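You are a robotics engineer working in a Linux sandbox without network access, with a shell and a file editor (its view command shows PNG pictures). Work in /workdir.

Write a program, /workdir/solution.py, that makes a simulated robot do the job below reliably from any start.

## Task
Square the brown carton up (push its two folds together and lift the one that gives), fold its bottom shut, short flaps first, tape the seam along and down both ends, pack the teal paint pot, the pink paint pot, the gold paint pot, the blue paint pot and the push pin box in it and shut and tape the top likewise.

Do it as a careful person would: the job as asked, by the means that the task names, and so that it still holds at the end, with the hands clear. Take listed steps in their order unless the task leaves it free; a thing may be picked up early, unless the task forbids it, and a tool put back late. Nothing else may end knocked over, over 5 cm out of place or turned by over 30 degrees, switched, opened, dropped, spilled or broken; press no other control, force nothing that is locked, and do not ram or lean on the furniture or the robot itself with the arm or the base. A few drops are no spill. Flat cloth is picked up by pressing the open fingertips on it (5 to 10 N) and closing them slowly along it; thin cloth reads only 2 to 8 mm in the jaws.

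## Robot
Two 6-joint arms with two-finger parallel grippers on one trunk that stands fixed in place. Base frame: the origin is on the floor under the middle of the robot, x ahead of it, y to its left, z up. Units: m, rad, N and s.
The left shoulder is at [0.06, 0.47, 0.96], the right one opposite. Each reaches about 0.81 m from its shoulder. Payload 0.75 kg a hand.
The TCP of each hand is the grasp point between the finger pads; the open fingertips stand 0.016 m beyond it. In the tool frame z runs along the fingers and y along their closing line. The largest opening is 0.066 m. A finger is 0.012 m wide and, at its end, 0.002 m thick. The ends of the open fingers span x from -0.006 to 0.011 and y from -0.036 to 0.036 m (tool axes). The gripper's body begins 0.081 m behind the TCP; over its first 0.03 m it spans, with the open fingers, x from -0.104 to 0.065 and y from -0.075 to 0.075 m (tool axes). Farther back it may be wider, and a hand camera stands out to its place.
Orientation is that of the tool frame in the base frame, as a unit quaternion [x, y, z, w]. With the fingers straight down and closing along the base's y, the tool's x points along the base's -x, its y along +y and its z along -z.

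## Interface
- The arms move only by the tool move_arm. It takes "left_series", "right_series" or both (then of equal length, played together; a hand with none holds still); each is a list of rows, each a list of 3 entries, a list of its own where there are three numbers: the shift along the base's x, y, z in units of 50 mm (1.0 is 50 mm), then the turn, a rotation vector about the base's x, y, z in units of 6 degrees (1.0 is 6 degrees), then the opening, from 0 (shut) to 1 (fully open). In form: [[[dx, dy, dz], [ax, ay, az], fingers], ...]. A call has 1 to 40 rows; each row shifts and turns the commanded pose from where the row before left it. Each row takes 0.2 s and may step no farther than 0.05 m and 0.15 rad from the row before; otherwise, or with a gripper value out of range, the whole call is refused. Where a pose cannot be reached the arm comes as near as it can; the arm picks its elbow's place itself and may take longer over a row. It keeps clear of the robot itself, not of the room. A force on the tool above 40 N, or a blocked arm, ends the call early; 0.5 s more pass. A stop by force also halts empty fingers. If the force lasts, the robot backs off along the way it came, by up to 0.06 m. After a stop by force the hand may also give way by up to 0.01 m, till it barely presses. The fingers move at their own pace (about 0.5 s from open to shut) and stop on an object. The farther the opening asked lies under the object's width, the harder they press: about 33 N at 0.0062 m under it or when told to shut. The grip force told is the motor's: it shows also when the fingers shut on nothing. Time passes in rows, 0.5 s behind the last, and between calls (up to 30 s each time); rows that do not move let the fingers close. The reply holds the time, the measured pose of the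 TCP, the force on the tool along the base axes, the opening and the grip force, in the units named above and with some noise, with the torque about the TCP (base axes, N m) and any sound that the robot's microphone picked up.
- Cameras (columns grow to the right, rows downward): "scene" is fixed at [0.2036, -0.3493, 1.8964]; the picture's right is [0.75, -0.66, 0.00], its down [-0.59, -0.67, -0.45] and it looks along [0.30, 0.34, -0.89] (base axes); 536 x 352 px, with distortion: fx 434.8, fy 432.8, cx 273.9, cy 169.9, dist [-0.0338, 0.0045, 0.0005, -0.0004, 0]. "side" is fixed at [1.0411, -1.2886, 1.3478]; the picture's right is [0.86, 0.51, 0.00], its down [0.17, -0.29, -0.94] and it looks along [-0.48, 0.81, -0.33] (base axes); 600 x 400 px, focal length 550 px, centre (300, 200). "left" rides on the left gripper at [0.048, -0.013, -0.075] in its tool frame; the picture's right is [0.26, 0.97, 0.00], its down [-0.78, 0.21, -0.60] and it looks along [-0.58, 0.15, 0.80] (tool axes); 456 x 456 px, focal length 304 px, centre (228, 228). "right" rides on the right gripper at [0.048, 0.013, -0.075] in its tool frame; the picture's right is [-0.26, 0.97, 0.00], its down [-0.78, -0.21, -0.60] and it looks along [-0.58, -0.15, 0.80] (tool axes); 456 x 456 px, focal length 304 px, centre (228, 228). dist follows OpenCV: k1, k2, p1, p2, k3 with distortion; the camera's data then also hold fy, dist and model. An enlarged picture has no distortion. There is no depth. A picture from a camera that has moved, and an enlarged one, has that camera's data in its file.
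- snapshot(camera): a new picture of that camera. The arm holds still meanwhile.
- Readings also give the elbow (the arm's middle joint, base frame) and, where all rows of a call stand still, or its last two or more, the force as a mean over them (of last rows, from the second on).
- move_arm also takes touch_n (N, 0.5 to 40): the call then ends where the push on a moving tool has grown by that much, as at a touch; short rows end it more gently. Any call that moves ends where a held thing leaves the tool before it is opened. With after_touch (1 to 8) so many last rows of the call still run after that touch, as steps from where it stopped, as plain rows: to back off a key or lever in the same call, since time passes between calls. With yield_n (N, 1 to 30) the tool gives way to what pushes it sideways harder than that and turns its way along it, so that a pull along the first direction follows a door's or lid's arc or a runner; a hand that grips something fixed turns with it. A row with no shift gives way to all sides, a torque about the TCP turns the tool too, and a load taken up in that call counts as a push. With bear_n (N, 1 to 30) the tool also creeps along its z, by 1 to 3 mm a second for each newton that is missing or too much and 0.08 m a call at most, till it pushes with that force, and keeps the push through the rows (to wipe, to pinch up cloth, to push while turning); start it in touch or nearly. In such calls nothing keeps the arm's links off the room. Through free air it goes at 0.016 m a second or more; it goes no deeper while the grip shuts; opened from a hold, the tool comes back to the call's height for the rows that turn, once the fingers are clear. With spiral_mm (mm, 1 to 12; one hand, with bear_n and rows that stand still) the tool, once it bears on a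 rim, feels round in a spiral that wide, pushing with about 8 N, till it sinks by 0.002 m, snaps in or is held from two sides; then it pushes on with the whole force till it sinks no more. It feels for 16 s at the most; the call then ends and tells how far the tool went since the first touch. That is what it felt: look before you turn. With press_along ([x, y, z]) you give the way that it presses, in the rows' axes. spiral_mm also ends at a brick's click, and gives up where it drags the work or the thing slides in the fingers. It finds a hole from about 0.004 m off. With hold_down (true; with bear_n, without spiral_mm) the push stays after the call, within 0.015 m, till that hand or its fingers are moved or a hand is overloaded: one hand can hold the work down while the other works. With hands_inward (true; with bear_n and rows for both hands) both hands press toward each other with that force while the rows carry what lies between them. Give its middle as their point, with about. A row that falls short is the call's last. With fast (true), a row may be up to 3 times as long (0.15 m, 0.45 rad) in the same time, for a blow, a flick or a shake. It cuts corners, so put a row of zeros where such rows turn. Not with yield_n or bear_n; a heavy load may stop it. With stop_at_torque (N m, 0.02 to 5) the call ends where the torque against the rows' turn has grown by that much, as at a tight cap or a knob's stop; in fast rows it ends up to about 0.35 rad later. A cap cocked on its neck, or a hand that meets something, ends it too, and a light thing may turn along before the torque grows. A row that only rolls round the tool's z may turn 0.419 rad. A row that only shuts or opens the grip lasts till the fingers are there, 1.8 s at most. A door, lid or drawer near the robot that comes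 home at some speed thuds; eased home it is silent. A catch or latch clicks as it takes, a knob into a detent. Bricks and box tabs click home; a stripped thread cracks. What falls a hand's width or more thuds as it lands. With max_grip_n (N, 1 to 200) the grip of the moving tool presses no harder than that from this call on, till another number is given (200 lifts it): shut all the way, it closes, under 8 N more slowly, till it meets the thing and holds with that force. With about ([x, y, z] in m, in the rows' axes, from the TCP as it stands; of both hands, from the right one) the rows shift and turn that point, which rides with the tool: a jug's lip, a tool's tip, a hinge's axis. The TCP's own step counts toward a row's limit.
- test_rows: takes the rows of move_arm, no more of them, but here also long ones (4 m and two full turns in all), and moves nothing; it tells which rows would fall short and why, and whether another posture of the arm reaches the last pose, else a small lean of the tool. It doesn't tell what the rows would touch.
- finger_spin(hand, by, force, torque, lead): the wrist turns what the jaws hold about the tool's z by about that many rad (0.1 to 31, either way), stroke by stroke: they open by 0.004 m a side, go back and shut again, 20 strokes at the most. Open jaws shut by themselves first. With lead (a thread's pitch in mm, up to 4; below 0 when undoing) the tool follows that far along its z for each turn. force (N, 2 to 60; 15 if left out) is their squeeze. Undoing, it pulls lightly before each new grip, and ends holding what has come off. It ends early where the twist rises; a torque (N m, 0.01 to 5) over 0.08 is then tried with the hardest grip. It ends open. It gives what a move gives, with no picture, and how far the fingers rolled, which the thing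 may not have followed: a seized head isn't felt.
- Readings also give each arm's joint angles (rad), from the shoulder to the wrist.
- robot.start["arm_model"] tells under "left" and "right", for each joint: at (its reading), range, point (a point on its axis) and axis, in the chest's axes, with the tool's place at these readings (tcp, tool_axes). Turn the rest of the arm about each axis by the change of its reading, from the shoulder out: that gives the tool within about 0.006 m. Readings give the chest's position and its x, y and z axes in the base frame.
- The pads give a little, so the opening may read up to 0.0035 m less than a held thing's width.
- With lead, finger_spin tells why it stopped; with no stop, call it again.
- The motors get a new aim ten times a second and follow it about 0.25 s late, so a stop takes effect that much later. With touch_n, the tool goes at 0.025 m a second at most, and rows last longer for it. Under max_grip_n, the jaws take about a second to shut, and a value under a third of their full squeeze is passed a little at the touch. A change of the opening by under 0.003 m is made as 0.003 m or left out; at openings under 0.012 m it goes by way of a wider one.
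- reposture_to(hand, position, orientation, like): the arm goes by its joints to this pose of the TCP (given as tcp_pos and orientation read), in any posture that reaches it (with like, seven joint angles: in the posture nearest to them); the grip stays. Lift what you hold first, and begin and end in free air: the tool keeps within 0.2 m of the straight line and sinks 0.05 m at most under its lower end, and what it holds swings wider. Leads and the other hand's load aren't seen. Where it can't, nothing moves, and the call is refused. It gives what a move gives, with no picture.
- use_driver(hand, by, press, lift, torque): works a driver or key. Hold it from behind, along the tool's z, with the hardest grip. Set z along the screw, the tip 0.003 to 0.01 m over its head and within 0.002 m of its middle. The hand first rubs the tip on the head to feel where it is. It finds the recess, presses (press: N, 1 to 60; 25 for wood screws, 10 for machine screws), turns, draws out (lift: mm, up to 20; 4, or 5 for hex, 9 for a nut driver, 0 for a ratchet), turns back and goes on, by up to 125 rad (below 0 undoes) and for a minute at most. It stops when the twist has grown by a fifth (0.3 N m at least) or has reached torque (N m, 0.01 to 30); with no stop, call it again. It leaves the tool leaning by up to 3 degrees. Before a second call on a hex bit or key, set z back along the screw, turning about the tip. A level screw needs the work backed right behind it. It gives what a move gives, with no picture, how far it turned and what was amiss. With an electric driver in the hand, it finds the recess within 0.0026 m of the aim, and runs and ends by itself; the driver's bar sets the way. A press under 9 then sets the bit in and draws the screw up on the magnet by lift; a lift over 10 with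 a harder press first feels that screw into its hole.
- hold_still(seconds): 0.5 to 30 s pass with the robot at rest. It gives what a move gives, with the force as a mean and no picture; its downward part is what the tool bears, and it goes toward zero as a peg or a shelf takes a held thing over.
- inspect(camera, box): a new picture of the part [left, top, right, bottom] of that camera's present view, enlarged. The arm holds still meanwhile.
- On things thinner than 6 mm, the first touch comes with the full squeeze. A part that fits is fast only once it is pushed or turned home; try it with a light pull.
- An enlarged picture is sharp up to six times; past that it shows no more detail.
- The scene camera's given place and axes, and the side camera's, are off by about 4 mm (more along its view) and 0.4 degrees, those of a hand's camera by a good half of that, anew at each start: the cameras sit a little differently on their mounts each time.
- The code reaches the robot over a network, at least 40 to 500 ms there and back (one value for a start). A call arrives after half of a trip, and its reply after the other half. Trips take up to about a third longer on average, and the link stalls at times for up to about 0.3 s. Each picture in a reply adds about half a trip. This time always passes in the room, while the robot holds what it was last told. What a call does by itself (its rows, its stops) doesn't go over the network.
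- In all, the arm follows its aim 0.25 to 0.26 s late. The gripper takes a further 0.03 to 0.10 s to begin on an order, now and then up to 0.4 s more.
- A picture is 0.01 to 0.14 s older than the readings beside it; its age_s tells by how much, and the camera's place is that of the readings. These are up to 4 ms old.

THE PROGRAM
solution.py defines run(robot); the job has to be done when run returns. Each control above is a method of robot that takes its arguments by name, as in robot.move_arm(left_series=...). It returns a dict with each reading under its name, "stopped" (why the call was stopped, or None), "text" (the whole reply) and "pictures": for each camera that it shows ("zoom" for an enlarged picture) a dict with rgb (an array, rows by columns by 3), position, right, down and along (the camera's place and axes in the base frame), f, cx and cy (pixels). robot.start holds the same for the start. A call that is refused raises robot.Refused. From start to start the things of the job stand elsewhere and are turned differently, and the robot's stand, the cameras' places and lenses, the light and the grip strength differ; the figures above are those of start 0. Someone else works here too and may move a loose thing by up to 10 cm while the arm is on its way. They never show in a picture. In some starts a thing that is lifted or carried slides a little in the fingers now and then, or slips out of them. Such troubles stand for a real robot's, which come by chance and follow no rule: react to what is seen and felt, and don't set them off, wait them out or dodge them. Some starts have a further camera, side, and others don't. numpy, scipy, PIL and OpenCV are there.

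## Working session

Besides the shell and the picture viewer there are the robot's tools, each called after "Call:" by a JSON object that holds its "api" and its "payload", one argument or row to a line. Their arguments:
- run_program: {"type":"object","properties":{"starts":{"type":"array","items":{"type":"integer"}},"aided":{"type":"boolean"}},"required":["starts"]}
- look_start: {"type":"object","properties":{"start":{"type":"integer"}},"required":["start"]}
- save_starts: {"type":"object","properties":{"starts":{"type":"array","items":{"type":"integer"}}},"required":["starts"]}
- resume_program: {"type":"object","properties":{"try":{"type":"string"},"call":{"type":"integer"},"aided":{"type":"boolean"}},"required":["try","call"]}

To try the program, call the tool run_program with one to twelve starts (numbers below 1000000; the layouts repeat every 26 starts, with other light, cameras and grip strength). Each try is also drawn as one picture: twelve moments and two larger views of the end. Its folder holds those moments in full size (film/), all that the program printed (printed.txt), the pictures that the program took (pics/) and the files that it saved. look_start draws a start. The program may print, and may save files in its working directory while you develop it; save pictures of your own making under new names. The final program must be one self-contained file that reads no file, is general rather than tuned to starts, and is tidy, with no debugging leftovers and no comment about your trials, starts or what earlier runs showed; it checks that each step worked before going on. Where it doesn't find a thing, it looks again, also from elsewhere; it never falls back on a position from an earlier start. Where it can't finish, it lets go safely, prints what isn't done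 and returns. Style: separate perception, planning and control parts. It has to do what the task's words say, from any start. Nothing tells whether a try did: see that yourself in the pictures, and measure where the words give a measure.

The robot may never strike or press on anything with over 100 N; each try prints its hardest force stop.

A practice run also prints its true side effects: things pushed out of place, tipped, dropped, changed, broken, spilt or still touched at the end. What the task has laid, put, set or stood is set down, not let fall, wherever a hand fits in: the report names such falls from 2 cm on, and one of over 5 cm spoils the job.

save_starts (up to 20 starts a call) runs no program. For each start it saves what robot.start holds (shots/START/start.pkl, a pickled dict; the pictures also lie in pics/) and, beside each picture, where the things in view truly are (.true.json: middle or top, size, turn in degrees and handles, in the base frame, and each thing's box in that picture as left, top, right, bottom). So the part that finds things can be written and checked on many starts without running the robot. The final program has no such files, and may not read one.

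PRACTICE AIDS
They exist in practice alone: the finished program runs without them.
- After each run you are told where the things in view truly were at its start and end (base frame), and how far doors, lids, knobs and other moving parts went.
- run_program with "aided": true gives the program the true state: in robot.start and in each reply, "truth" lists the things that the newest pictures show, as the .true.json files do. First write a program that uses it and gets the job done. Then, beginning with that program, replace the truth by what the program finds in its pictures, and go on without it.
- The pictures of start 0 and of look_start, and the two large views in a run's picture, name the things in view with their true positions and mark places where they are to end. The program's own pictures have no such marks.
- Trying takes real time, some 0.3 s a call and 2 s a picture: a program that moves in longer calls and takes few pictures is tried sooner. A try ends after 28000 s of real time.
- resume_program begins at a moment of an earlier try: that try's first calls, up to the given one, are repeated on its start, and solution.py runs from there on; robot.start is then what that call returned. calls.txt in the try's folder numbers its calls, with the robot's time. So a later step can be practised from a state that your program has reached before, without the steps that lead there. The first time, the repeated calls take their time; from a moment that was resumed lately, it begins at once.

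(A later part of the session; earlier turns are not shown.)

```bash
cd /workdir; cat src/j_job.py
```

```text
# ======================================================================================
# Control: the steps of the job
# ======================================================================================

CLAMP = 10.0
RELEASE_OPENING = 0.061
ALL_FLAPS = {(wall, end): 0.06 for wall in WALLS for end in (BOTTOM, TOP)}
BOTTOM_FLAPS = [(wall, BOTTOM) for wall in WALLS]


class Job(Handler):

    def __init__(self, robot):
        super().__init__(robot)
        self.gun_place, self.gun_left, self.gun_seen, self.taped = None, None, None, set()

    def make_room(self):
        start = self.carton.wall_frame("front")
        gap = start.gap_to(flat_carton(*FLAT_PLACE, self.world.table).wall_frame("front"))
        swept = [cuboid((-0.105, -0.01, -0.124), (0.255, 0.1, 0.124), frame=start.moved(gap * share)) for share in (0.1, 0.4, 0.7, 1)]
        self.clear_space(WORK_SPACE + swept)

    def lay_straight(self):
        """Slides the flat carton to where both hands get at its folds."""
        goal = flat_carton(*FLAT_PLACE, self.world.table)

        def done():
            gap = self.carton.pose.gap_to(goal.pose)
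            return np.linalg.norm(gap[:2]) < 0.02 and abs(gap[5]) < rad(4)

        def slide():
            ways = self.approach(CARTON, lambda: self.plan_both(
                lambda hand: sliding_ways(self.carton, goal, hand), 0, ["table"], [CARTON]), 0)
            self.rig.follow({arm: way[:1] for arm, way in ways.items()})
            self.rig.press({arm: -UP * 6 for arm in ways})
            self.rig.follow({arm: way[1:-1] for arm, way in ways.items()}, 0.008)
            self.rig.press({arm: NO_PUSH for arm in ways})
            self.rig.follow({arm: way[-1:] for arm, way in ways.items()})
            self.world.put(goal)
            self.look_again(CARTON, *self.arms)

        self.persist("laying the carton straight", done, slide)

    def open_out(self):
        """Pushes the two folds together and lifts the one that gives."""
        slants = itertools.cycle(np.radians((39, 34, 42)))

        def squeeze():
            self.lay_straight()
            slant = next(slants)
            ways = self.approach(CARTON, lambda: self.plan_both(
                lambda hand: [(0, fold_way(self.carton, hand, slant))], FOLD_OPENING, ["table"], [CARTON], EITHER_ROLL[:1]), FOLD_OPENING)
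            flat, across = self.carton, self.carton.wall_frame("front").R[:, 0]
            self.rig.follow({arm: way[:1] for arm, way in ways.items()}, 0.012)
            self.rig.follow({arm: way[1:2] for arm, way in ways.items()}, 0.004, pushes={arm: -UP * 2 for arm in ways})
            self.rig.press({self.left: -UP * 7})
            went = level(self.rig.bear({self.right: -across * 5 - UP * 2})[self.right])
            self.rig.press({self.left: across * 9 - UP * 7, self.right: -across * 9 - UP})
            ways[self.right] = [pose.shifted(went) for pose in ways[self.right]]
            for reached, corner in enumerate(SQUARING[1:], 2):
                force = np.interp(corner, (rad(16), rad(42)), (15, 3))
                self.rig.follow({arm: [way[reached]] for arm, way in ways.items()}, 0.005,
                                pushes={self.left: across * force - UP * 7, self.right: -across * force})
                if rad(20) < corner < rad(50) and not -0.016 < self.rig.spread() < 0.007:
                    break
            self.rig.wait(2)
            self.rig.follow({arm: way[reached:0:-1][:5] for arm, way in ways.items()}, pushes={arm: NO_PUSH for arm in ways})
            self.rig.follow({self.left: [self.left.target.shifted(UP * 0.03 - across * 0.03)],
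                             self.right: [self.right.target.shifted(UP * 0.01 + across * 0.05)]})
            self.world.put(flat.changed(corner=rad(32)))
            self.look_again(CARTON, *self.arms, corner=0.15, or_else=[flat])

        self.persist("opening the carton out", lambda: self.carton.corner > rad(22), squeeze, 5)

    def stand_up(self):
        """Lifts the carton by its upper bottom flap and stands it on its open top."""
        def lift():
            self.park(self.left)
            pinch, lifted, over, landing, end, clear = self.approach(CARTON, lambda: {
                self.right: self.plan(self.right, raising_ways(self.carton), RAISE_OPENING, without=[CARTON])}, RAISE_OPENING)[self.right]
            lying = self.carton
            self.rig.follow({self.right: [pinch]})
            self.right.opening = 0
            self.rig.follow({self.right: [pinch, lifted]}, 0.03)
            self.rig.wait(3)
            self.rig.follow({self.right: [over]})
            self.rig.follow({self.right: [landing, end]}, 0.006)
            self.rig.grip({self.right: PINCH_OPENING})
            self.rig.follow({self.right: [clear]})
            self.world.put(standing_carton(*STAND_PLACE, self.world.table, HUNG_CORNER))
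            self.look_again(CARTON, self.right, corner=0.2, flaps=ALL_FLAPS, or_else=[lying])

        self.persist("standing the carton up", lambda: self.carton.pose.R[2, 2] > 0.9, lift)

    def steer(self, walls, place, bends=()):
        """Takes the carton by two opposite upright flaps, bends it to some corner angles and carries it to a place."""
        def plan():
            cartons = carried(self.carton, place, bends)
            return self.plan_both(lambda hand: steering_ways(cartons, wall_for(cartons[-1], walls, hand)), PINCH_OPENING, without=[CARTON])

        ways = self.approach(CARTON, plan, PINCH_OPENING, corner=0.05, flaps=ALL_FLAPS)
        self.rig.follow({arm: way[:1] for arm, way in ways.items()})
        self.rig.grip({arm: 0 for arm in ways})
        self.rig.follow({arm: way[1:-1] for arm, way in ways.items()}, 0.012, 0.06)
        self.rig.grip({arm: PINCH_OPENING for arm in ways})
        self.rig.follow({arm: way[-1:] for arm, way in ways.items()})
        pinched = [(wall, self.carton.upper_end) for wall in walls]
        self.world.put(carried(self.carton, place, bends)[-1].changed(flaps={flap: 0.6 * self.carton.flaps[flap] for flap in pinched}))
        self.look_again(CARTON, *self.arms, corner=0.12, flaps={**ALL_FLAPS, **dict.fromkeys(pinched, 0.12)})

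    def clamp(self, paths):
        """Clamps the carton between the hands and leads it through the first row of states from `paths()` that they can follow."""
        def plan():
            for states[:] in paths():
                with contextlib.suppress(NoWay):
                    return self.plan_both(lambda hand: clamping_ways(states, wall_for(states[0], LONG_WALLS, hand)), FULL_OPENING, without=[CARTON])
            raise NoWay("the hands cannot get at the carton's walls")

        def squeeze(carton, down=0):
            return {arm: carton.wall_frame(wall_for(states[0], LONG_WALLS, arm.hand)).R[:, 1] * CLAMP - UP * down for arm in self.arms}

        states = []
        ways = self.approach(CARTON, plan, FULL_OPENING, corner=0.02)
        self.rig.follow({arm: way[:1] for arm, way in ways.items()}, 0.008)
        self.rig.follow({arm: way[1:2] for arm, way in ways.items()}, 0.002, pushes=squeeze(states[0]))
        for i, carton in enumerate(states[1:], 2):
            self.rig.follow({arm: [way[i]] for arm, way in ways.items()}, 0.01, 0.07, squeeze(carton, 2 * (carton is states[-1])))
            if self.rig.spread() < -0.02:
                raise Trouble("the carton is no longer between the hands")
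        self.rig.press({arm: NO_PUSH for arm in ways})
        self.rig.follow({arm: way[-1:] for arm, way in ways.items()})
        self.world.put(states[-1])
        self.look_again(CARTON, *self.arms, corner=0.03, flaps={(wall, self.carton.upper_end): 0.1 for wall in WALLS})

    def bring_to(self, place, within=0.015):
        """Brings the carton to a place (x, y, yaw), unless it is there: by its upper long flaps while these stand up."""
        def there():
            pose = self.carton.pose
            return np.linalg.norm(pose.p[:2] - place[:2]) < within and abs(wrap(2 * (pose.yaw - place[2]))) / 2 < within * 5

        def move():
            if max(self.upper_flaps(LONG_WALLS)) < COVERING:
                self.steer(LONG_WALLS, place)
            else:
                self.clamp(lambda: (slid_to(self.carton.slid(0, 0, skew), place) for skew in np.radians((0, 6, 12, 18, 26))))

        self.persist("moving the carton", there, move)

    def square_up(self):
        """Opens the flat carton out, stands it up and bends it past square, so that it keeps its shape."""
        self.make_room()
        self.open_out()
        self.stand_up()
        self.persist("bending the carton square", lambda: abs(self.carton.corner - np.pi / 2) < rad(8),
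                     lambda: self.steer(SHORT_WALLS, FOLD_PLACE, np.radians((151 if self.carton.corner < np.pi / 2 else 70, 90))))

    # Folding

    def push_flaps(self, ways, pushes, steps):
        """Drives hands through some steps of their ways, each pushing along its own row of directions."""
        for i in steps:
            lag = self.rig.drive({arm: ways[arm][i] for arm in pushes}, {arm: pushes[arm][i] for arm in pushes}, 12)
            if lag > 0.009:
                raise Trouble("the flaps jam")

    def let_spring(self, ways, farthest):
        """Takes the hands back along their ways, and sees how far the flaps, which were bent so far, have sprung back."""
        self.rig.press({arm: NO_PUSH for arm in ways})
        count = min(map(len, ways.values())) * 2 // 3
        self.rig.follow({arm: way[::-1][:count] + [way[-count].shifted(UP * 0.07)] for arm, way in ways.items()})
        end = self.carton.upper_end
        self.world.put(self.carton.changed(flaps={(wall, end): sprung_back(angle) for wall, angle in farthest.items()}))
        self.look_again(CARTON, *self.arms, corner=0.03, flaps={(wall, end): 0.25 for wall in WALLS})

    def fold_pair(self, walls, farthest):
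        """Pushes two opposite upper flaps at once, inward or outward as far as an angle.

        The fingertips push nearly straight across them: if they slid on them, the carton would shear flat.
        """
        moving = [(wall, self.carton.upper_end) for wall in walls]
        angles = folding_angles(self.carton, walls, farthest)
        ways = self.approach(CARTON, lambda: self.plan_both(
            lambda hand: folding_ways(self.carton, wall_for(self.carton, walls, hand), angles), 0, walls, moving),
            0, corner=0.03, flaps={flap: 0.1 for flap in moving})
        self.rig.follow({arm: way[:1] for arm, way in ways.items()}, 0.012)
        pushes = {arm: folding_pushes(self.carton, wall_for(self.carton, walls, arm.hand), angles, 0.2) for arm in ways}
        self.push_flaps(ways, pushes, range(1, len(angles)))
        self.let_spring(ways, {wall: farthest for wall in walls})

    def press_shut(self, arm, bracing=None):
        """Pushes the long flap on a hand's side shut and holds it. Gives that way. The other hand may brace the carton."""
        wall, other = wall_for(self.carton, LONG_WALLS, arm.hand), self.rig.other(arm)
        flap, angles = (wall, self.carton.upper_end), folding_angles(self.carton, [wall], np.pi / 2)
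        way = self.approach(CARTON, lambda: {arm: self.plan(
            arm, folding_ways(self.carton, wall, angles), 0, WALLS, [(each, flap[1]) for each in SHORT_WALLS + (wall,)], other.balls)},
            0, flaps={flap: 0.2})[arm]
        self.rig.follow({arm: way[:1]}, 0.012)
        pushes = {arm: folding_pushes(self.carton, wall, angles, 0.6)}
        if bracing is not None:
            pushes[other] = [bracing] * len(way)
        self.push_flaps({arm: way, other: [other.target] * len(way)}, pushes, range(1, len(way)))
        self.rig.press({**dict.fromkeys(pushes, NO_PUSH), arm: -UP * 12}, 6)
        self.world.put(self.carton.changed(flaps={flap: np.pi / 2}))
        return way

    def fold_long_flaps(self):
        """The left hand rolls one long flap over while the right holds the short ones down, and then shuts the other."""
        end, left, right = self.carton.upper_end, self.left, self.right
        first, second = (wall_for(self.carton, LONG_WALLS, hand) for hand in HANDS)
        moving = [(wall, end) for wall in SHORT_WALLS + (first,)]

        def plan():
            angles = np.linspace(self.carton.flaps[first, end], ROLLED, 7)
            return self.plan_both(lambda hand: rolling_ways(self.carton, first, angles) if hand == "left"
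                                  else holding_ways(self.carton, second, len(angles)), (ROLL_OPENING, FULL_OPENING), SHORT_WALLS, moving)

        ways = self.approach(CARTON, plan, (ROLL_OPENING, FULL_OPENING), corner=0.03, flaps={(wall, end): 0.1 for wall in WALLS})
        self.rig.follow({left: ways[left][:1]}, 0.012)
        self.rig.grip({left: 0})
        self.rig.drive({right: ways[right][0]}, {right: -UP}, 8)
        self.rig.follow({left: ways[left][1:-1]}, 0.006)
        self.rig.follow({right: ways[right][-1:]}, pushes={right: NO_PUSH})
        self.world.put(self.carton.changed(flaps={**dict.fromkeys(moving, rad(88)), (first, end): ROLLED}))
        shutting = self.press_shut(right, self.carton.wall_frame(first).R[:, 1])
        self.rig.grip({left: ROLL_OPENING / 2})
        self.rig.follow({left: ways[left][-1:]})
        self.world.put(self.carton.changed(flaps={(first, end): sprung_back(ROLLED)}))
        return {right: shutting}

    def fold_shut(self):
        """Folds the upper flaps, the short ones first. Over the packed things these cannot be bent as far."""
        def short_flaps():
            self.bring_to(FOLD_PLACE)
            self.fold_pair(SHORT_WALLS, rad(128 if self.world.packed else 142))

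        def long_flaps():
            self.bring_to(WORK_PLACE)
            angles = dict(zip(self.arms, self.upper_flaps(wall_for(self.carton, LONG_WALLS, hand) for hand in HANDS)))
            ways = self.fold_long_flaps() if max(angles.values()) < COVERING else {}
            for arm in sorted(set(self.arms) - set(ways), key=angles.get, reverse=True):
                ways[arm] = self.press_shut(arm)
            self.let_spring(ways, dict.fromkeys(LONG_WALLS, np.pi / 2))

        self.clear_space(WORK_SPACE)
        self.persist("folding the short flaps", lambda: min(self.upper_flaps(SHORT_WALLS)) > rad(64)
                     or max(self.upper_flaps(LONG_WALLS)) > COVERING, short_flaps)
        self.persist("folding the long flaps", lambda: min(self.upper_flaps(LONG_WALLS)) > FOLDED, long_flaps)

    def turn_over(self):
        """Rolls the carton over in the air and sets it down on its bottom."""
        def paths():
            for skew, sense in itertools.product(np.radians((6, 12, 0, 18)), (1, -1)):
                yield overturned(self.carton.slid(0, 0, skew), self.world.table, sense)

        def roll_over():
            self.bring_to(WORK_PLACE, 0.05)
            self.clamp(paths)

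        self.clear_space(WORK_SPACE)
        self.persist("turning the carton over", lambda: self.carton.upper_end == TOP, roll_over)
< truncated lines 263-281 >
....arm_for(name)
        self.park(self.rig.other(arm))
        grips = self.packing_grips(arm, name)

        def pick():
            for lean, roll in grips:
                with contextlib.suppress(NoWay):
                    return {arm: self.plan(arm, grasp_ways(self.world[name], lean), FULL_OPENING, ["table"], [name], rolls=(roll,))}
            raise NoWay(f"the {name} cannot be taken as it has to be")

        def lower():
            return {arm: self.plan(arm, packing_ways(self.carton, name, arm.hold), RELEASE_OPENING, ["table"], BOTTOM_FLAPS, least=0.001, rolls=AS_GIVEN)}

        try:
            grip, = self.approach(name, pick, FULL_OPENING)[arm]
        except NoWay:
            return self.shift_item(name, WORK_SPACE + self.world[name].boxes())
        self.take(arm, name, grip)
        self.rig.follow({arm: [grip.shifted(UP * 0.06)]})
        arm.check_hold()
        self.travel(arm, lower()[arm][0])
        self.look_at_load(arm)
        down, = self.approach(CARTON, lower, 0, flaps={(wall, TOP): 0.04 for wall in WALLS})[arm]
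        above = arm.target
        try:
            self.rig.follow({arm: [above.moved(above.gap_to(down) * 0.7)]})
            self.rig.settle(arm)
            self.rig.follow({arm: [down]}, 0.008, pushes={arm: -UP * 1.5})
            if arm.pose.p[2] - down.p[2] > 0.012:
                raise Trouble(f"the {name} does not reach the carton's floor")
            self.release(arm, RELEASE_OPENING, self.carton.floor.p[2])
        finally:
            self.rig.follow({arm: [above]}, pushes={arm: NO_PUSH})
        self.look_inside(arm, name)

    def nudge(self, name):
        pot = self.world[name]
        arm = self.left if pot.pose.p[1] < self.carton.pose.p[1] else self.right
        self.park(self.rig.other(arm))
        start, end, above = self.approach(CARTON, lambda: {arm: self.plan(
            arm, nudging_ways(self.carton, self.world[name]), 0, ["table", name], BOTTOM_FLAPS, least=0)}, 0)[arm]
        try:
            self.rig.follow({arm: [start]})
            self.rig.settle(arm)
            self.rig.grip({arm: FULL_OPENING})
            self.rig.follow({arm: [end]}, 0.005, pushes={arm: unit(end.p - start.p)})
        finally:
            arm.opening = 0.04
            self.rig.follow({arm: [start, above]}, pushes={arm: NO_PUSH})
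        along = self.carton.floor.inverse()(self.world[name].pose.p)[0]
        self.world.put(self.world[name].slid(*self.carton.floor.R[:2, 0] * (math.copysign(POT_CORNER, along) - along), 0))
        self.look_inside(arm, name)

    def open_wide(self):
        """Sees to it that the carton stands at its place for packing, with its long flaps bent outward."""
        self.bring_to(PACK_PLACE, 0.03)
        self.persist("bending the long flaps outward", lambda: max(self.upper_flaps(LONG_WALLS)) < rad(-14),
                     lambda: self.fold_pair(LONG_WALLS, rad(-47)))

    def pack(self):
        def put_in():
            self.open_wide()
            self.put_in(name)

        for name in ITEMS:
            self.persist(f"packing the {name}", lambda: self.carton.holds(self.world[name]), put_in, 5)
            self.world.packed.add(name)
            if name in POTS:
                self.persist(f"pushing the {name} into its corner", lambda: abs(self.carton.floor.inverse()(
                    self.world[name].pose.p)[0]) > POT_CORNER - 0.009, lambda: self.nudge(name))

    # Taping

    def take_gun(self):
        """Grips the gun's handle lightly, so that the gun swings nose down as it is raised, and then firmly."""
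        arm = self.right
        way = self.approach(GUN, lambda: {arm: self.plan(
            arm, raising_gun_ways(self.world[GUN]), GUN_OPENING, ["table"], [GUN], rolls=AS_GIVEN)}, GUN_OPENING)[arm]
        lying = self.world[GUN].pose
        if self.gun_place is None or self.gun_left is not None and np.linalg.norm(lying.p - self.gun_left) > 0.025:
            self.gun_place = lying
        self.gun_left = None
        self.rig.follow({arm: [way[0].shifted(UP * 0.009)]}, 0.012)
        for opening in (0.038, 0.03, 0.03):
            self.rig.grip({arm: opening})
            self.rig.touch_down(arm)
            self.rig.grip({arm: 0}, 30)
            if arm.width < DEEP_GRIP:
                break
        if not (fits_in(GUN, arm.width) and arm.width < DEEP_GRIP):
            raise Trouble("the fingers did not shut deep round the gun's handle")
        way = [pose.shifted(UP * (arm.pose.p[2] - way[0].p[2])) for pose in way]
        self.rig.grip({arm: 0}, 10)
        self.rig.follow({arm: way[1:-1]}, 0.012, pushes={arm: UP * 2})
        self.rig.grip({arm: 0})
        arm.take_up(GUN, GUN_HOLD)
        self.rig.follow({arm: way[-1:]}, 0.012, pushes={arm: NO_PUSH})
        self.gun_seen = GUN_HOLD
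        self.track_gun(0.004)

    def track_gun(self, sliding=0.0007):
        """Follows how the gun rocks and swivels in the right hand's fingers, with that hand's own camera."""
        arm = self.right
        arm.check_hold()
        view, last = self.rig.hand_view(arm), arm.pose @ self.gun_seen
        guesses = [Thing(GUN, last.turned(arm.pose.R[:, 1] * swivel, arm.pose.p)) for swivel in (0, 0.13, -0.13, 0.26, -0.26)]
        fits = [measure([view], guess, [], guess.slips_in(arm.pose, sliding, 0.06, 0.07)) for guess in guesses]
        gun, fit = max(fits, key=lambda fitted: fitted[1].matched + 5 * (fitted is fits[0]))
        if fit.matched > 15:
            seen = arm.pose.inverse() @ gun.pose
            arm.take_up(GUN, seen @ self.gun_seen.inverse() @ arm.hold)
            self.gun_seen = seen

    def look_at_gun(self, *views):
        """Measures the held gun from outside, with the scene camera and in some further views, which allows for the arm's errors."""
        arm = self.right
        self.track_gun()
        gun = Thing(GUN, arm.pose @ arm.hold)
        views = [view for view in views if view] + [self.rig.scene_view(gun.pose((0.03, 0, 0)), 0.22)]
        gun, fit = measure(views, gun, self.around(), gun.slips_in(arm.pose, 0.006, 0.03, 0.025))
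        if fit.share > 0.4:
            arm.take_up(GUN, arm.pose.inverse() @ gun.pose)

    def put_back(self, arm):
        """Sets the gun's nose down where it lay and lets it swing flat."""
        if arm.held != GUN:
            return super().put_back(arm)

        def plan():
            way = best_way(self.room(arm, touching=["table"]).carrying(NO_LOAD), lowering_gun_ways(self.gun_place, arm.hold), arm.goal, rolls=AS_GIVEN)
            if way is None:
                raise Trouble("the gun cannot be put back")
            return way

        self.track_gun()
        arm.take_up(GUN, self.gun_seen)
        self.travel(arm, plan()[0])
        self.look_at_gun()
        way = plan()
        self.travel(arm, way[0])
        self.rig.follow({arm: way[1:2]}, 0.008)
        arm.check_hold()
        arm.unload()
        self.rig.grip({arm: 0}, 10)
        self.rig.follow({arm: way[2:-1]}, 0.012)
        self.rig.grip({arm: GUN_OPENING})
        self.rig.follow({arm: way[-1:]})
        self.world.put(Thing(GUN, self.gun_place))
        self.gun_left = self.look_again(GUN, arm).pose.p

    def gun_balls(self, seam, places):
        """The balls that the right arm and the gun fill at some places of the seam."""
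        arm = self.right
        q = arm.linkage.joints([seam.gun_at(place) @ arm.hold.inverse() for place in places])
        if not joint_margin(q).min() > 0:
            raise Trouble("the gun cannot be led along the seam")
        middles, radii = arm.linkage.balls(q, arm.width, arm.load)
        return middles.reshape(-1, 3), np.tile(radii, len(q))

    def hover(self, seam, places):
        """Lifts the roller and leads it by some places, just clear of the carton, while the gun springs back or sinks."""
        arm = self.right
        for place in (places[0], *places):
            self.rig.follow({arm: [seam.gun_at(place, 0.008) @ arm.hold.inverse()]}, 0.006, pushes={arm: NO_PUSH})
            self.track_gun()

    def set_roller(self, seam, place, by_way_of):
        """Leads the roller by some places to another, and presses it on there."""
        self.hover(seam, by_way_of)
        self.rig.follow({self.right: [seam.gun_at(place) @ self.right.hold.inverse()]}, 0.003, pushes={self.right: seam.push(place)})

    def true_up(self, seam, place):
        """Lifts the roller, which has just been measured near a place, and sets it squarely on the seam. Gives its true place."""
        middle, _, onward = seam.at(place)
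        place += (self.right.pose(self.right.contact) - middle) @ onward
        self.set_roller(seam, place, [place])
        return place

    def roll_tape(self, seam, start, end):
        """Draws the pressed roller over a face of the carton, step by step from where it is found to be.

        What the camera misses of the gun's hold is corrected by where the face lies.
        """
        arm, pull, aside, sunk, place = self.right, 1.0, 0.0, 0.0, start
        (_, outward, onward), across = seam.at(start), seam.frame.R[:, 1]
        for _ in range(int((end - start) / 0.008) + 3):
            self.track_gun()
            gone = arm.pose(arm.contact) - seam.at(start)[0]
            place, sunk = max(place, start + gone @ onward), sunk - gone @ outward
            if sunk > 0.035:
                raise Trouble("the carton gives way under the roller")
            arm.take_up(GUN, arm.hold.shifted(-outward @ arm.pose.R * (gone @ outward)))
            if place > end - 0.004:
                return
            self.rig.follow({arm: [seam.gun_at(min(place + 0.016, end)) @ arm.hold.inverse()]}, 0.008,
                            pushes={arm: onward * pull + across * aside + seam.push(start)})
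            pull = np.clip(pull + 0.4 * arm.missing(onward)[1], 0, 6)
            aside = np.clip(aside + 0.4 * arm.missing(across)[1], -2.5, 2.5)
        raise Trouble("the gun sticks")

    def look_along(self, seam):
        """Measures the hanging gun with the left hand's camera, which looks along the seam."""
        roll = self.right.pose(self.right.hold((0.07, 0, 0)))
        self.look_at_gun(self.glance(self.left, roll, 0.3, 0.15, leaning(seam.frame.R[:, 0], rad(65))))

    def tape_stroke(self):
        """Holds the flaps shut with the left hand and draws the tape up the far end, along the seam and down the near end."""
        left, right, end = self.left, self.right, self.carton.upper_end
        flaps = [(wall, end) for wall in WALLS]
        seam = Seam(self.carton)
        self.travel(right, seam.gun_at(Seam.START, 0.045).shifted(UP * 0.02) @ right.hold.inverse())
        self.look_along(seam)
        astride = self.approach(CARTON, lambda: {left: self.plan(
            left, astride_ways(Seam(self.carton)), FULL_OPENING, WALLS, flaps, self.gun_balls(Seam(self.carton), (Seam.START, -0.12, Seam.CAUGHT)))},
            FULL_OPENING, flaps={(wall, end): 0.1 for wall in LONG_WALLS})[left]
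        if min(self.upper_flaps(LONG_WALLS)) < FOLDED - rad(3) or np.linalg.norm(Seam(self.carton).frame.p - seam.frame.p) > 0.015:
            raise Trouble("the carton does not stand ready for taping")
        self.rig.follow({left: astride}, 0.008, pushes={left: -UP * 8})
        self.rig.press({left: -UP * HOLD_DOWN})
        self.world.put(self.carton.changed(flaps=dict.fromkeys(flaps, np.pi / 2)))
        self.glimpse(CARTON, left, corner=0.02)
        seam = Seam(self.carton)
        self.set_roller(seam, Seam.START, [Seam.START - 0.008])
        self.roll_tape(seam, Seam.START, -Seam.WALL - 0.006)
        self.set_roller(seam, Seam.LANDING, np.linspace(-Seam.WALL, Seam.LANDING, 6))
        self.roll_tape(seam, Seam.LANDING, Seam.CAUGHT)

        self.rig.press({left: NO_PUSH})
        self.rig.follow({left: [backed(left.target, 0.04)]})
        self.look_along(seam)
        way = self.plan(left, side_hold_ways(seam), 0, WALLS, flaps, self.gun_balls(seam, (*np.linspace(Seam.CAUGHT, Seam.TIP, 5), Seam.FLAT, Seam.END)))
        self.travel(left, way[0], 0)
        self.rig.follow({left: way[1:]}, 0.008)
        self.rig.press({left: -UP * HOLD_DOWN})
        self.glimpse(CARTON, left)
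        seam = Seam(self.carton)
        self.roll_tape(seam, self.true_up(seam, Seam.CAUGHT), Seam.TIP)
        self.hover(seam, np.linspace(Seam.TIP, Seam.FLAT, 5))
        self.look_at_gun()
        self.set_roller(seam, Seam.WALL + 0.02, np.linspace(Seam.FLAT, Seam.WALL + 0.02, 5))
        self.roll_tape(seam, Seam.WALL + 0.02, Seam.WALL + 0.031)
        self.look_at_gun()
        self.roll_tape(seam, self.true_up(seam, Seam.WALL + 0.031), Seam.END)
        self.rig.follow({right: [seam.gun_at(Seam.END, 0.008) @ right.hold.inverse()]}, 0.004, pushes={right: NO_PUSH})
        self.rig.follow({right: [pose @ right.hold.inverse() for pose in seam.parting()]}, 0.012)
        self.rig.press({left: NO_PUSH})
        self.rig.follow({left: way[:1]})

    def tape_holds(self, arm):
        """Looks with a hand's camera at whether the tape lies along its half of the seam and down that end."""
        frame, side = Seam(self.carton).frame, -1 if arm is self.left else 1
        points = frame([(side * x, 0, 0) for x in np.arange(0, 0.1, 0.01)] + [(side * Seam.FLAT, 0, -z) for z in np.arange(0.015, 0.036, 0.004)])
        shown = tape_shown(self.rig.scene_view(frame.p, 0.2), points, frame.R[:, 1]) & (frame.p[2] - points[:, 2] < 0.005)
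        for seed in range(3):
            view = self.glance(arm, frame((side * 0.09, 0, -0.02)), 0.3, 0.1 + 0.1 * seed, leaning(-side * frame.R[:, 0], rad(50)), seed)
            if view is not None:
                shown |= tape_shown(view, points, frame.R[:, 1])
            if shown.all():
                break
        return shown.all()

    def tape(self):
        """Tapes the upper seam and puts the gun back."""
        end = self.carton.upper_end

        def attempt():
            self.fold_shut()
            self.bring_to(WORK_PLACE, 0.025)
            self.persist("taking the gun", lambda: self.right.held == GUN, self.take_gun, 4)
            self.tape_stroke()
            self.put_back(self.right)
            self.park()
            self.look_again(CARTON, flaps={(wall, end): 0.1 for wall in LONG_WALLS})
            for arm in self.arms:
                if min(self.upper_flaps(LONG_WALLS)) < rad(80) or not self.tape_holds(arm):
                    raise Trouble("the tape does not lie all along the seam and down both ends")
                self.park(arm)
            self.taped.add(end)

        self.persist("taping the seam", lambda: end in self.taped, attempt)

    def steps(self):
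        return [("finding the things", self.survey), ("squaring the carton up", self.square_up),
                ("folding the bottom shut", self.fold_shut), ("taping the bottom", self.tape),
                ("turning the carton over", self.turn_over), ("packing", self.pack),
                ("folding the top shut", self.fold_shut), ("taping the top", self.tape)]
```

```bash
cd /workdir; cat src/h_worker.py src/i_items.py src/k_run.py; sed -n 260,283p src/j_job.py
```

```text
# ======================================================================================
# Control: getting about, and keeping track of things
# ======================================================================================

TURNS = {CARTON: degrees(-60, 61, 5), GUN: degrees(-180, 180, 10), LEAFLET: degrees(-12, 13, 3), PINS: degrees(-90, 90, 12)}
TABLE_MIDDLE, TABLE_REACH = (0.53, 0.0), (0.31, 0.68)


class Worker:
    """Moves the arms clear of what is known, and keeps that knowledge up to date."""

    def __init__(self, robot):
        self.rig, self.world = Rig(robot), World()
        self.left, self.right = self.arms = self.rig.left, self.rig.right

    @property
    def carton(self):
        return self.world[CARTON]

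    def around(self, *without):
        """The boxes of all that stands about, which leaves out what the hands hold."""
        return self.world.boxes(*without, *(arm.held for arm in self.arms))

    def hiding(self, name):
        """The boxes that may hide a thing in a view: those of all others, in the hands too."""
        held = [Thing(arm.held, arm.pose @ arm.hold) for arm in self.arms if arm.held not in (None, name)]
        return self.around(name) + [box for thing in held for box in thing.boxes()]

    def room(self, arm, opening=None, touching=(), without=(), beside=None):
        """What an arm has to keep clear of; `beside` are the balls of the other arm, unless that is to be left out."""
        return Room(arm.linkage, max(arm.opening, arm.width) if opening is None else opening,
                    self.around(*without), beside, arm.load, touching)

    def plan(self, arm, ways, opening=None, touching=(), without=(), beside=None, least=0.003, rolls=EITHER_ROLL):
        """The best of some ways for an arm."""
        way = best_way(self.room(arm, opening, touching, without, beside), ways, arm.goal, least, rolls)
        if way is None:
            raise NoWay(f"the {arm.hand} hand has no way to go")
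        return way

    def plan_both(self, ways, openings, touching=(), without=(), rolls=EITHER_ROLL):
        """The best ways for the two arms to follow together; `ways(hand)` gives those to choose from."""
        rooms = [self.room(arm, opening, touching, without) for arm, opening in zip(self.arms, np.broadcast_to(openings, 2))]
        pair = best_pair(rooms, [ways(hand) for hand in HANDS], [arm.goal for arm in self.arms], rolls=rolls)
        if pair is None:
            raise NoWay("the two hands have no ways to go together")
        return dict(zip(self.arms, pair))

    def travel(self, arm, goal, opening=None):
        """Takes an arm through free air to joint readings or to a pose."""
        goal = arm.linkage.joints([goal])[0] if isinstance(goal, Pose) else goal
        if not joint_margin(goal) > -0.035:
            raise NoWay(f"the {arm.hand} arm does not reach that far")
        if opening is not None:
            arm.opening = opening
        way = Route(self.room(arm, beside=self.rig.other(arm).balls), arm.goal, goal).find()
        track = [a + (b - a) * (1 - math.cos(t)) / 2 for a, b in zip(way, way[1:])
                 for t in np.linspace(0, np.pi, int(np.abs((b - a) * (1.3, 1.3, 1.3, 1, 1, 0.8)).max() / 0.08) + 4)[1:]]
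        arm.bias = np.zeros(6)
        self.rig.play({arm: track}, {arm: NO_PUSH})

    def reach(self, poses, openings):
        """Takes one or both arms to poses, in such an order that neither is in the other's way."""
        order = list(poses)
        if len(order) == 2:
            there = {arm: arm.linkage.balls(arm.linkage.joints([poses[arm]])[0], openings[arm]) for arm in order}
            gaps = {arm: ball_gap(there[arm], self.rig.other(arm).balls) for arm in order}
            order.sort(key=gaps.get, reverse=True)
            if gaps[order[0]] < min(0.025, ball_gap(*there.values()) - 0.008):
                self.park(order[1])
        for arm in order:
            self.travel(arm, poses[arm], openings[arm])

    def park(self, *arms):
        for arm in arms or self.arms:
            goal = arm.linkage.joints([Pose((0.3, math.copysign(0.62, SHOULDER[arm.hand][1]), 1.05), tool_axes(-UP, EY))])[0]
            if np.abs(goal - arm.goal).max() > 0.05:
                self.travel(arm, goal)

    def glance(self, arm, point, distance=0.3, lean=0.4, axis=-UP, seed=0):
        """A view of a point from the nearest fit place of a hand's camera, or None."""
        q = viewpoints(self.room(arm, FULL_OPENING, beside=self.rig.other(arm).balls), arm.mount, point, distance, 300, lean, axis, seed)
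        if not len(q):
            return None
        self.travel(arm, q[Route.span(q, arm.goal).argmin()], FULL_OPENING)
        return self.rig.hand_view(arm)

    def spot(self, view, name, middle=TABLE_MIDDLE, reach=TABLE_REACH):
        """Looks for a thing, lying as it was delivered, in a view. Gives whether it was found."""
        thing, match = locate(view, as_delivered(name, self.world.table), middle, reach, TURNS.get(name, (0,)))
        if match > (0.5 if name in (CARTON, LEAFLET) + POTS else 0.35):
            thing, fit = measure([view], thing, self.around(name), thing.slips(0.008, 0.08))
            if fit.share > 0.45 or name == LEAFLET:
                self.world.put(thing)
                return True
        return False

    def search(self, name):
        """Finds a thing with the scene camera, or else with the hands' cameras from above several parts of the table."""
        if self.spot(self.rig.scene_view(), name):
            return
        side = self.world[name].pose.p[1] if name in self.world.things else -1 if name in (GUN,) + POTS[2:] else 1
        places = [vec(x, y, self.world.table) for x in (0.42, 0.62) for y in (-0.45, -0.18, 0.18, 0.45)]
        for place in sorted(places, key=lambda p: abs(p[1] - np.clip(side, -0.45, 0.45))):
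            arm = self.left if place[1] > 0 else self.right
            view = self.glance(arm, place, 0.42, 0.25)
            if view is not None and self.spot(view, name, place[:2], (0.25, 0.25)):
                return
        raise Trouble(f"the {name} cannot be found")

    def survey(self):
        """Finds the carton, learns the arms' and cameras' errors on it, then finds everything else."""
        self.spot(self.rig.scene_view(), LEAFLET, (0.68, 0), (0.14, 0.3))
        self.rig.anchor()
        self.park()
        self.rig.gains.clear()
        for attempt in range(3):
            self.search(CARTON)
            if self.learn_errors(attempt):
                break
        else:
            raise Trouble("the cameras do not agree on the carton's place")
        view = self.rig.scene_view()
        self.spot(view, LEAFLET, (0.68, 0), (0.14, 0.3))
        for name in [name for name in ITEMS + (GUN,) if not self.spot(view, name)]:
            self.search(name)

    def learn_errors(self, seed):
        carton, shots = self.world[CARTON], []
        for arm in self.arms:
            room = self.room(arm)
            places = viewpoints(room, arm.mount, carton.pose.p, 0.375, 600, seed=seed)
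            places = places[room.balls(places)[0][..., 2].min(1) > self.world.table + 0.11]
            for q in spread_out(places, 5, arm.goal):
                self.travel(arm, q)
                shots.append((self.rig.hand_view(arm), arm.hand, arm.q, arm.mount))
            self.park(arm)
        (carton, table, scene_error, linkages), fit = calibrate(carton, self.world.table, self.rig.scene_view(carton.pose.p, 0.3), shots)
        print(f"calibrated: {fit.share:.0%} of {fit.seen} edge points agree")
        if fit.share < 0.75:
            return False
        self.world.table, self.rig.scene_error = table, scene_error
        self.world.put(carton)
        for arm in self.arms:
            arm.linkage = linkages[arm.hand]
        return True

    def recognise(self, views, guesses, reach, corner=0.0, flaps=None):
        """Fits a thing to views, as the best of some guesses, else sought within a reach of them. Gives whether it was found."""
        name, found = guesses[0].name, None
        bar = 0.6 if name == CARTON else 0.5
        for seeking in (False, True):
            if seeking:
                turns = degrees(-40, 41, 10) if name not in POTS else (0,)
                guesses = [max((locate(view, guess, guess.pose.p[:2], (reach, reach), turns) for view in views), key=lambda match: match[1])[0]
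                           for guess in guesses]
            fits = [measure(views, guess, self.hiding(name), guess.slips(0.008, 0.08), corner, flaps) for guess in guesses]
            thing, fit = max(fits, key=lambda fitted: fitted[1].share * (fitted[1].seen > 12))
            if fit.share > bar and fit.seen > 12:
                found, bar = self.world.put(thing), fit.share + 0.15
            if bar > 0.85:
                break
        return found is not None

    def glimpse(self, name, *arms, corner=0.0, flaps=None, or_else=()):
        """Measures a thing anew with some hands' cameras from where they are. Gives whether it was found.

        `corner` and `flaps` tell how far these may have changed on the carton; `or_else` are other states it may be in.
        """
        views = [self.rig.hand_view(arm) for arm in arms]
        if name == CARTON or not arms:
            views.append(self.rig.scene_view(self.world[name].pose.p, 0.3 if arms else 0.4))
        return self.recognise(views, [self.world[name], *or_else], 0.14, corner, flaps)

    def look_again(self, name, *arms, **loose):
        """Like glimpse, but if the thing is not found so, those hands get out of the way and it is sought."""
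        if not self.glimpse(name, *arms, **loose):
            self.park(*arms)
            if not self.glimpse(name, **loose):
                if name == CARTON:
                    raise Trouble("the carton is not as it should be")
                self.search(name)
        return self.world[name]

    def upper_flaps(self, walls):
        return [self.carton.flaps[wall, self.carton.upper_end] for wall in walls]

    def read_flaps(self, view, walls):
        """Finds the angles of some upper flaps, however they may stand."""
        for flap in ((wall, self.carton.upper_end) for wall in walls):
            guesses = [self.carton.changed(flaps={flap: angle}) for angle in (self.carton.flaps[flap], *np.radians((-20, 0, 25, 47, 68, 90)))]
            fits = [measure([view], guess, self.hiding(CARTON), guess.slips(0.002, 0.02), flaps={flap: 0.15}) for guess in guesses]
            self.world.put(max(fits, key=lambda fitted: 3 * fitted[1].matched - fitted[1].seen)[0])

    def take_stock(self):
        """Finds out in which state a mishap has left the carton, and how its upper flaps stand."""
        carton, (x, y, _), table = self.carton, self.carton.pose.p, self.world.table
        if abs(carton.pose.R[2, 2]) < 0.5:
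            states = [carton.changed(corner=corner) for corner in np.radians((2, 32))] + [standing_carton(*STAND_PLACE, table, HUNG_CORNER)]
        elif carton.flaps["front", BOTTOM] < rad(20):
            states = [carton.changed(corner=corner) for corner in np.radians((35, 60, 88))]
        else:
            states = [upright_carton(x, y, PACK_PLACE[2], table)] * (carton.upper_end == BOTTOM)
        self.park()
        self.recognise([self.rig.scene_view(carton.pose.p, 0.4)], [carton] + states, 0.14, 0.1)
        if abs(self.carton.pose.R[2, 2]) > 0.5:
            view = self.rig.scene_view(self.carton.pose.p, 0.22)
            self.read_flaps(view, LONG_WALLS * 2)
            if max(self.upper_flaps(LONG_WALLS)) > COVERING:
                self.world.put(self.carton.changed(flaps={(wall, self.carton.upper_end): rad(88) for wall in SHORT_WALLS}))
            else:
                self.read_flaps(view, SHORT_WALLS)
        self.look_again(CARTON, corner=0.03)

    def look_round(self):
        """Notes which of the small things on the table have been moved."""
        view = self.rig.scene_view()
        for name in [name for name in ITEMS + (GUN,) if name not in self.world.packed]:
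            if not self.recognise([view], [self.world[name]], 0.14) and bare_table(view, self.world[name].pose.p[None])[0]:
                self.search(name)

    def look_inside(self, arm, name):
        """Measures a thing in the carton from straight above."""
        for seed in range(3):
            view = self.glance(arm, self.carton.floor.p, 0.3 + 0.03 * seed, 0.08, seed=seed)
            if view is not None and self.recognise([view], [self.world[name]], 0.1):
                return
        raise Trouble(f"the {name} cannot be seen in the carton")

    def approach(self, name, plan, openings, **loose):
        """Brings hands to the beginnings of their ways to a thing, and gives the rest of these ways.

        `plan()` gives a way for each arm from what is known; it is asked again after a look from close by.
        """
        ways, steady = plan(), False
        for _ in range(5):
            self.reach({arm: way[0] for arm, way in ways.items()}, dict(zip(ways, np.broadcast_to(openings, 2).tolist())))
            if not steady:
                before = self.world[name].pose
                steady = np.abs(before.gap_to(self.look_again(name, *ways, **loose).pose) * (1, 1, 1, 0, 0, 0.1)).max() < 0.004
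                ways = plan()
            if all(Route.span(arm.goal, arm.linkage.joints(way[:1])[0]) < 0.12 for arm, way in ways.items()):
                self.rig.follow({arm: way[:1] for arm, way in ways.items()})
                self.rig.settle(*ways)
                return {arm: way[1:] for arm, way in ways.items()}
        raise Trouble(f"the {name} does not keep its place")


# ======================================================================================
# Control: handling the pots and the pin box
# ======================================================================================

ITEM_GRIP = 25


class Handler(Worker):
    """Takes, carries and sets down the things that are to be packed."""

    def persist(self, what, done, attempt, tries=3):
        """Makes attempts at a step until it is done."""
        for _ in range(tries):
            if done():
                return
            try:
                attempt()
            except Trouble as trouble:
                print(f"trouble with {what}: {trouble}")
                self.recover()
        if not done():
            raise Trouble(f"{what} did not work")

    def recover(self):
        try:
            self.back_off()
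        except Trouble:
            self.back_off()
        self.take_stock()

    def back_off(self):
        """Sets down what is held, lets go of all else and takes the hands away."""
        self.rig.press({arm: NO_PUSH for arm in self.arms})
        lost = [arm.held for arm in self.arms if arm.held and not fits_in(arm.held, arm.width)]
        for arm in self.arms:
            if arm.held in lost:
                arm.unload()
            if not arm.held:
                self.rig.grip({arm: min(arm.width + 0.012, FULL_OPENING)})
                with contextlib.suppress(Trouble):
                    self.rig.follow({arm: [backed(arm.target, 0.05)]})
        for arm in self.arms:
            if arm.held:
                with contextlib.suppress(Trouble):
                    self.rig.shift(arm, UP * 0.04)
                self.put_back(arm)
        self.park()
        for name in lost:
            self.look_again(name)

    def arm_for(self, name):
        return self.left if self.world[name].pose.p[1] > -0.03 else self.right

    def take(self, arm, name, grip):
        """Goes from above a thing to the pose `grip` and shuts the fingers on it."""
        self.rig.follow({arm: [grip]}, 0.012)
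        self.rig.settle(arm)
        self.rig.grip({arm: 0}, ITEM_GRIP)
        hold = arm.pose.inverse() @ self.world[name].pose
        arm.take_up(name, hold.shifted(-EY * hold.p[1]))
        arm.check_hold()

    def look_at_load(self, arm):
        """Measures how a thing lies in a hand."""
        arm.check_hold()
        thing = Thing(arm.held, arm.pose @ arm.hold)
        thing, fit = measure([self.rig.hand_view(arm)], thing, [], thing.slips_in(arm.pose, 0.005, 0.1))
        if fit.share > 0.5:
            arm.take_up(arm.held, arm.pose.inverse() @ thing.pose)

    def release(self, arm, opening, height):
        """Opens the fingers, and notes that what they held now stands at a height."""
        arm.check_hold()
        pose = arm.pose @ arm.hold
        self.world.put(Thing(arm.held, Pose.on_level(*pose.p[:2], height, pose.yaw)))
        self.rig.grip({arm: opening})
        arm.unload()

    def spots_for(self, arm, name, view, keep_clear):
        """Free spots for a thing, nearest to its last place on the table first."""
        thing = self.world[name]
        spots = free_spots(thing, arm.hand, self.around(name)[2:], keep_clear)
        return spots[bare_table(view, spots) | (np.linalg.norm(spots - thing.pose.p, axis=1) < 0.06)]

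    def put_back(self, arm):
        """Sets what a hand holds down on the table."""
        spots = self.spots_for(arm, arm.held, self.rig.scene_view(), WORK_SPACE)
        above, down, clear = self.plan(arm, setting_ways(spots[:12], arm.hold), FULL_OPENING, ["table"], rolls=AS_GIVEN)
        self.travel(arm, above)
        self.rig.follow({arm: [down]}, 0.008, pushes={arm: -UP * 1.5})
        self.release(arm, FULL_OPENING, self.world.table)
        self.rig.follow({arm: [clear]}, pushes={arm: NO_PUSH})

    def shift_item(self, name, keep_clear):
        """Carries a thing, just clear of the table, to the nearest free spot outside some boxes."""
        arm, view = self.arm_for(name), self.rig.scene_view()

        def plan():
            thing, others, spots = self.world[name], self.around(name)[2:], self.spots_for(arm, name, view, keep_clear)
            room = self.room(arm, FULL_OPENING, ["table"], [name])
            for lean in degrees(0, 61, 12):
                down = best_way(room.carrying(NO_LOAD), grasp_ways(thing, lean), arm.goal)
                if down:
                    load = filling(thing.changed(down[-1].inverse() @ thing.pose).boxes())
                    away = best_way(room.carrying(load), shifting_ways(thing, down[-1], spots, others), arm.goal, rolls=AS_GIVEN)
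                    if away:
                        return {arm: down + away}
            raise Trouble(f"the {name} cannot be moved")

        grip, lifted, over, end, clear = self.approach(name, plan, FULL_OPENING)[arm]
        self.take(arm, name, grip)
        self.rig.follow({arm: [lifted, over, end]})
        self.release(arm, FULL_OPENING, self.world.table)
        self.rig.follow({arm: [clear]})
        self.look_again(name, arm)

    def clear_space(self, keep_clear):
        """Sets aside all things that stand on the table within some boxes."""
        def outside(name):
            return name in self.world.packed or Boxes(keep_clear).distance(self.world[name].pose.p + UP * 0.02).min() > 0.03

        self.park()
        self.look_round()
        for name in sorted(ITEMS, key=lambda name: -abs(self.world[name].pose.p[1])):
            self.persist(f"setting the {name} aside", lambda: outside(name), lambda: self.shift_item(name, keep_clear), 4)


def run(robot):
    job = Job(robot)
    steps = job.steps()
    try:
        while steps:
            steps[0][1]()
            print("done:", steps.pop(0)[0])
    except Trouble as trouble:
        print(f"stopped, as {trouble}. Not done: {', '.join(what for what, _ in steps)}")
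        try:
            job.back_off()
        except Trouble as further:
            print(f"the hands could not be cleared: {further}")

        self.clear_space(WORK_SPACE)
        self.persist("turning the carton over", lambda: self.carton.upper_end == TOP, roll_over)

    # Packing

    def packing_room(self, arm, opening, *touching):
        return self.room(arm, opening, ("table",) + touching, BOTTOM_FLAPS)

    def packing_grips(self, arm, name):
        """The leans and rolls of the tool with which a thing goes into the carton easily, best first."""
        thing, options = self.world[name], []
        for lean, roll in itertools.product(np.radians((14, 20) if name == PINS else (26, 32)), EITHER_ROLL):
            hold = (grasp(thing, lean, thing.pose.yaw + np.pi / 2) @ roll).inverse() @ thing.pose
            room = self.packing_room(arm, RELEASE_OPENING, name).carrying(filling(thing.changed(hold).boxes()))
            options += [(score, lean, roll) for score, _ in ranked_ways(room, packing_ways(self.carton, name, hold), None, 0.002, AS_GIVEN, 1)]
        if not options:
            raise Trouble(f"there is no room for the {name}")
        return [option[1:] for option in sorted(options, key=lambda option: -option[0])]

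    def put_in(self, name):
        arm = self.arm_for(name)
        self.park(self.rig.other(arm))
        grips = self.packing_grips(arm, name)
```

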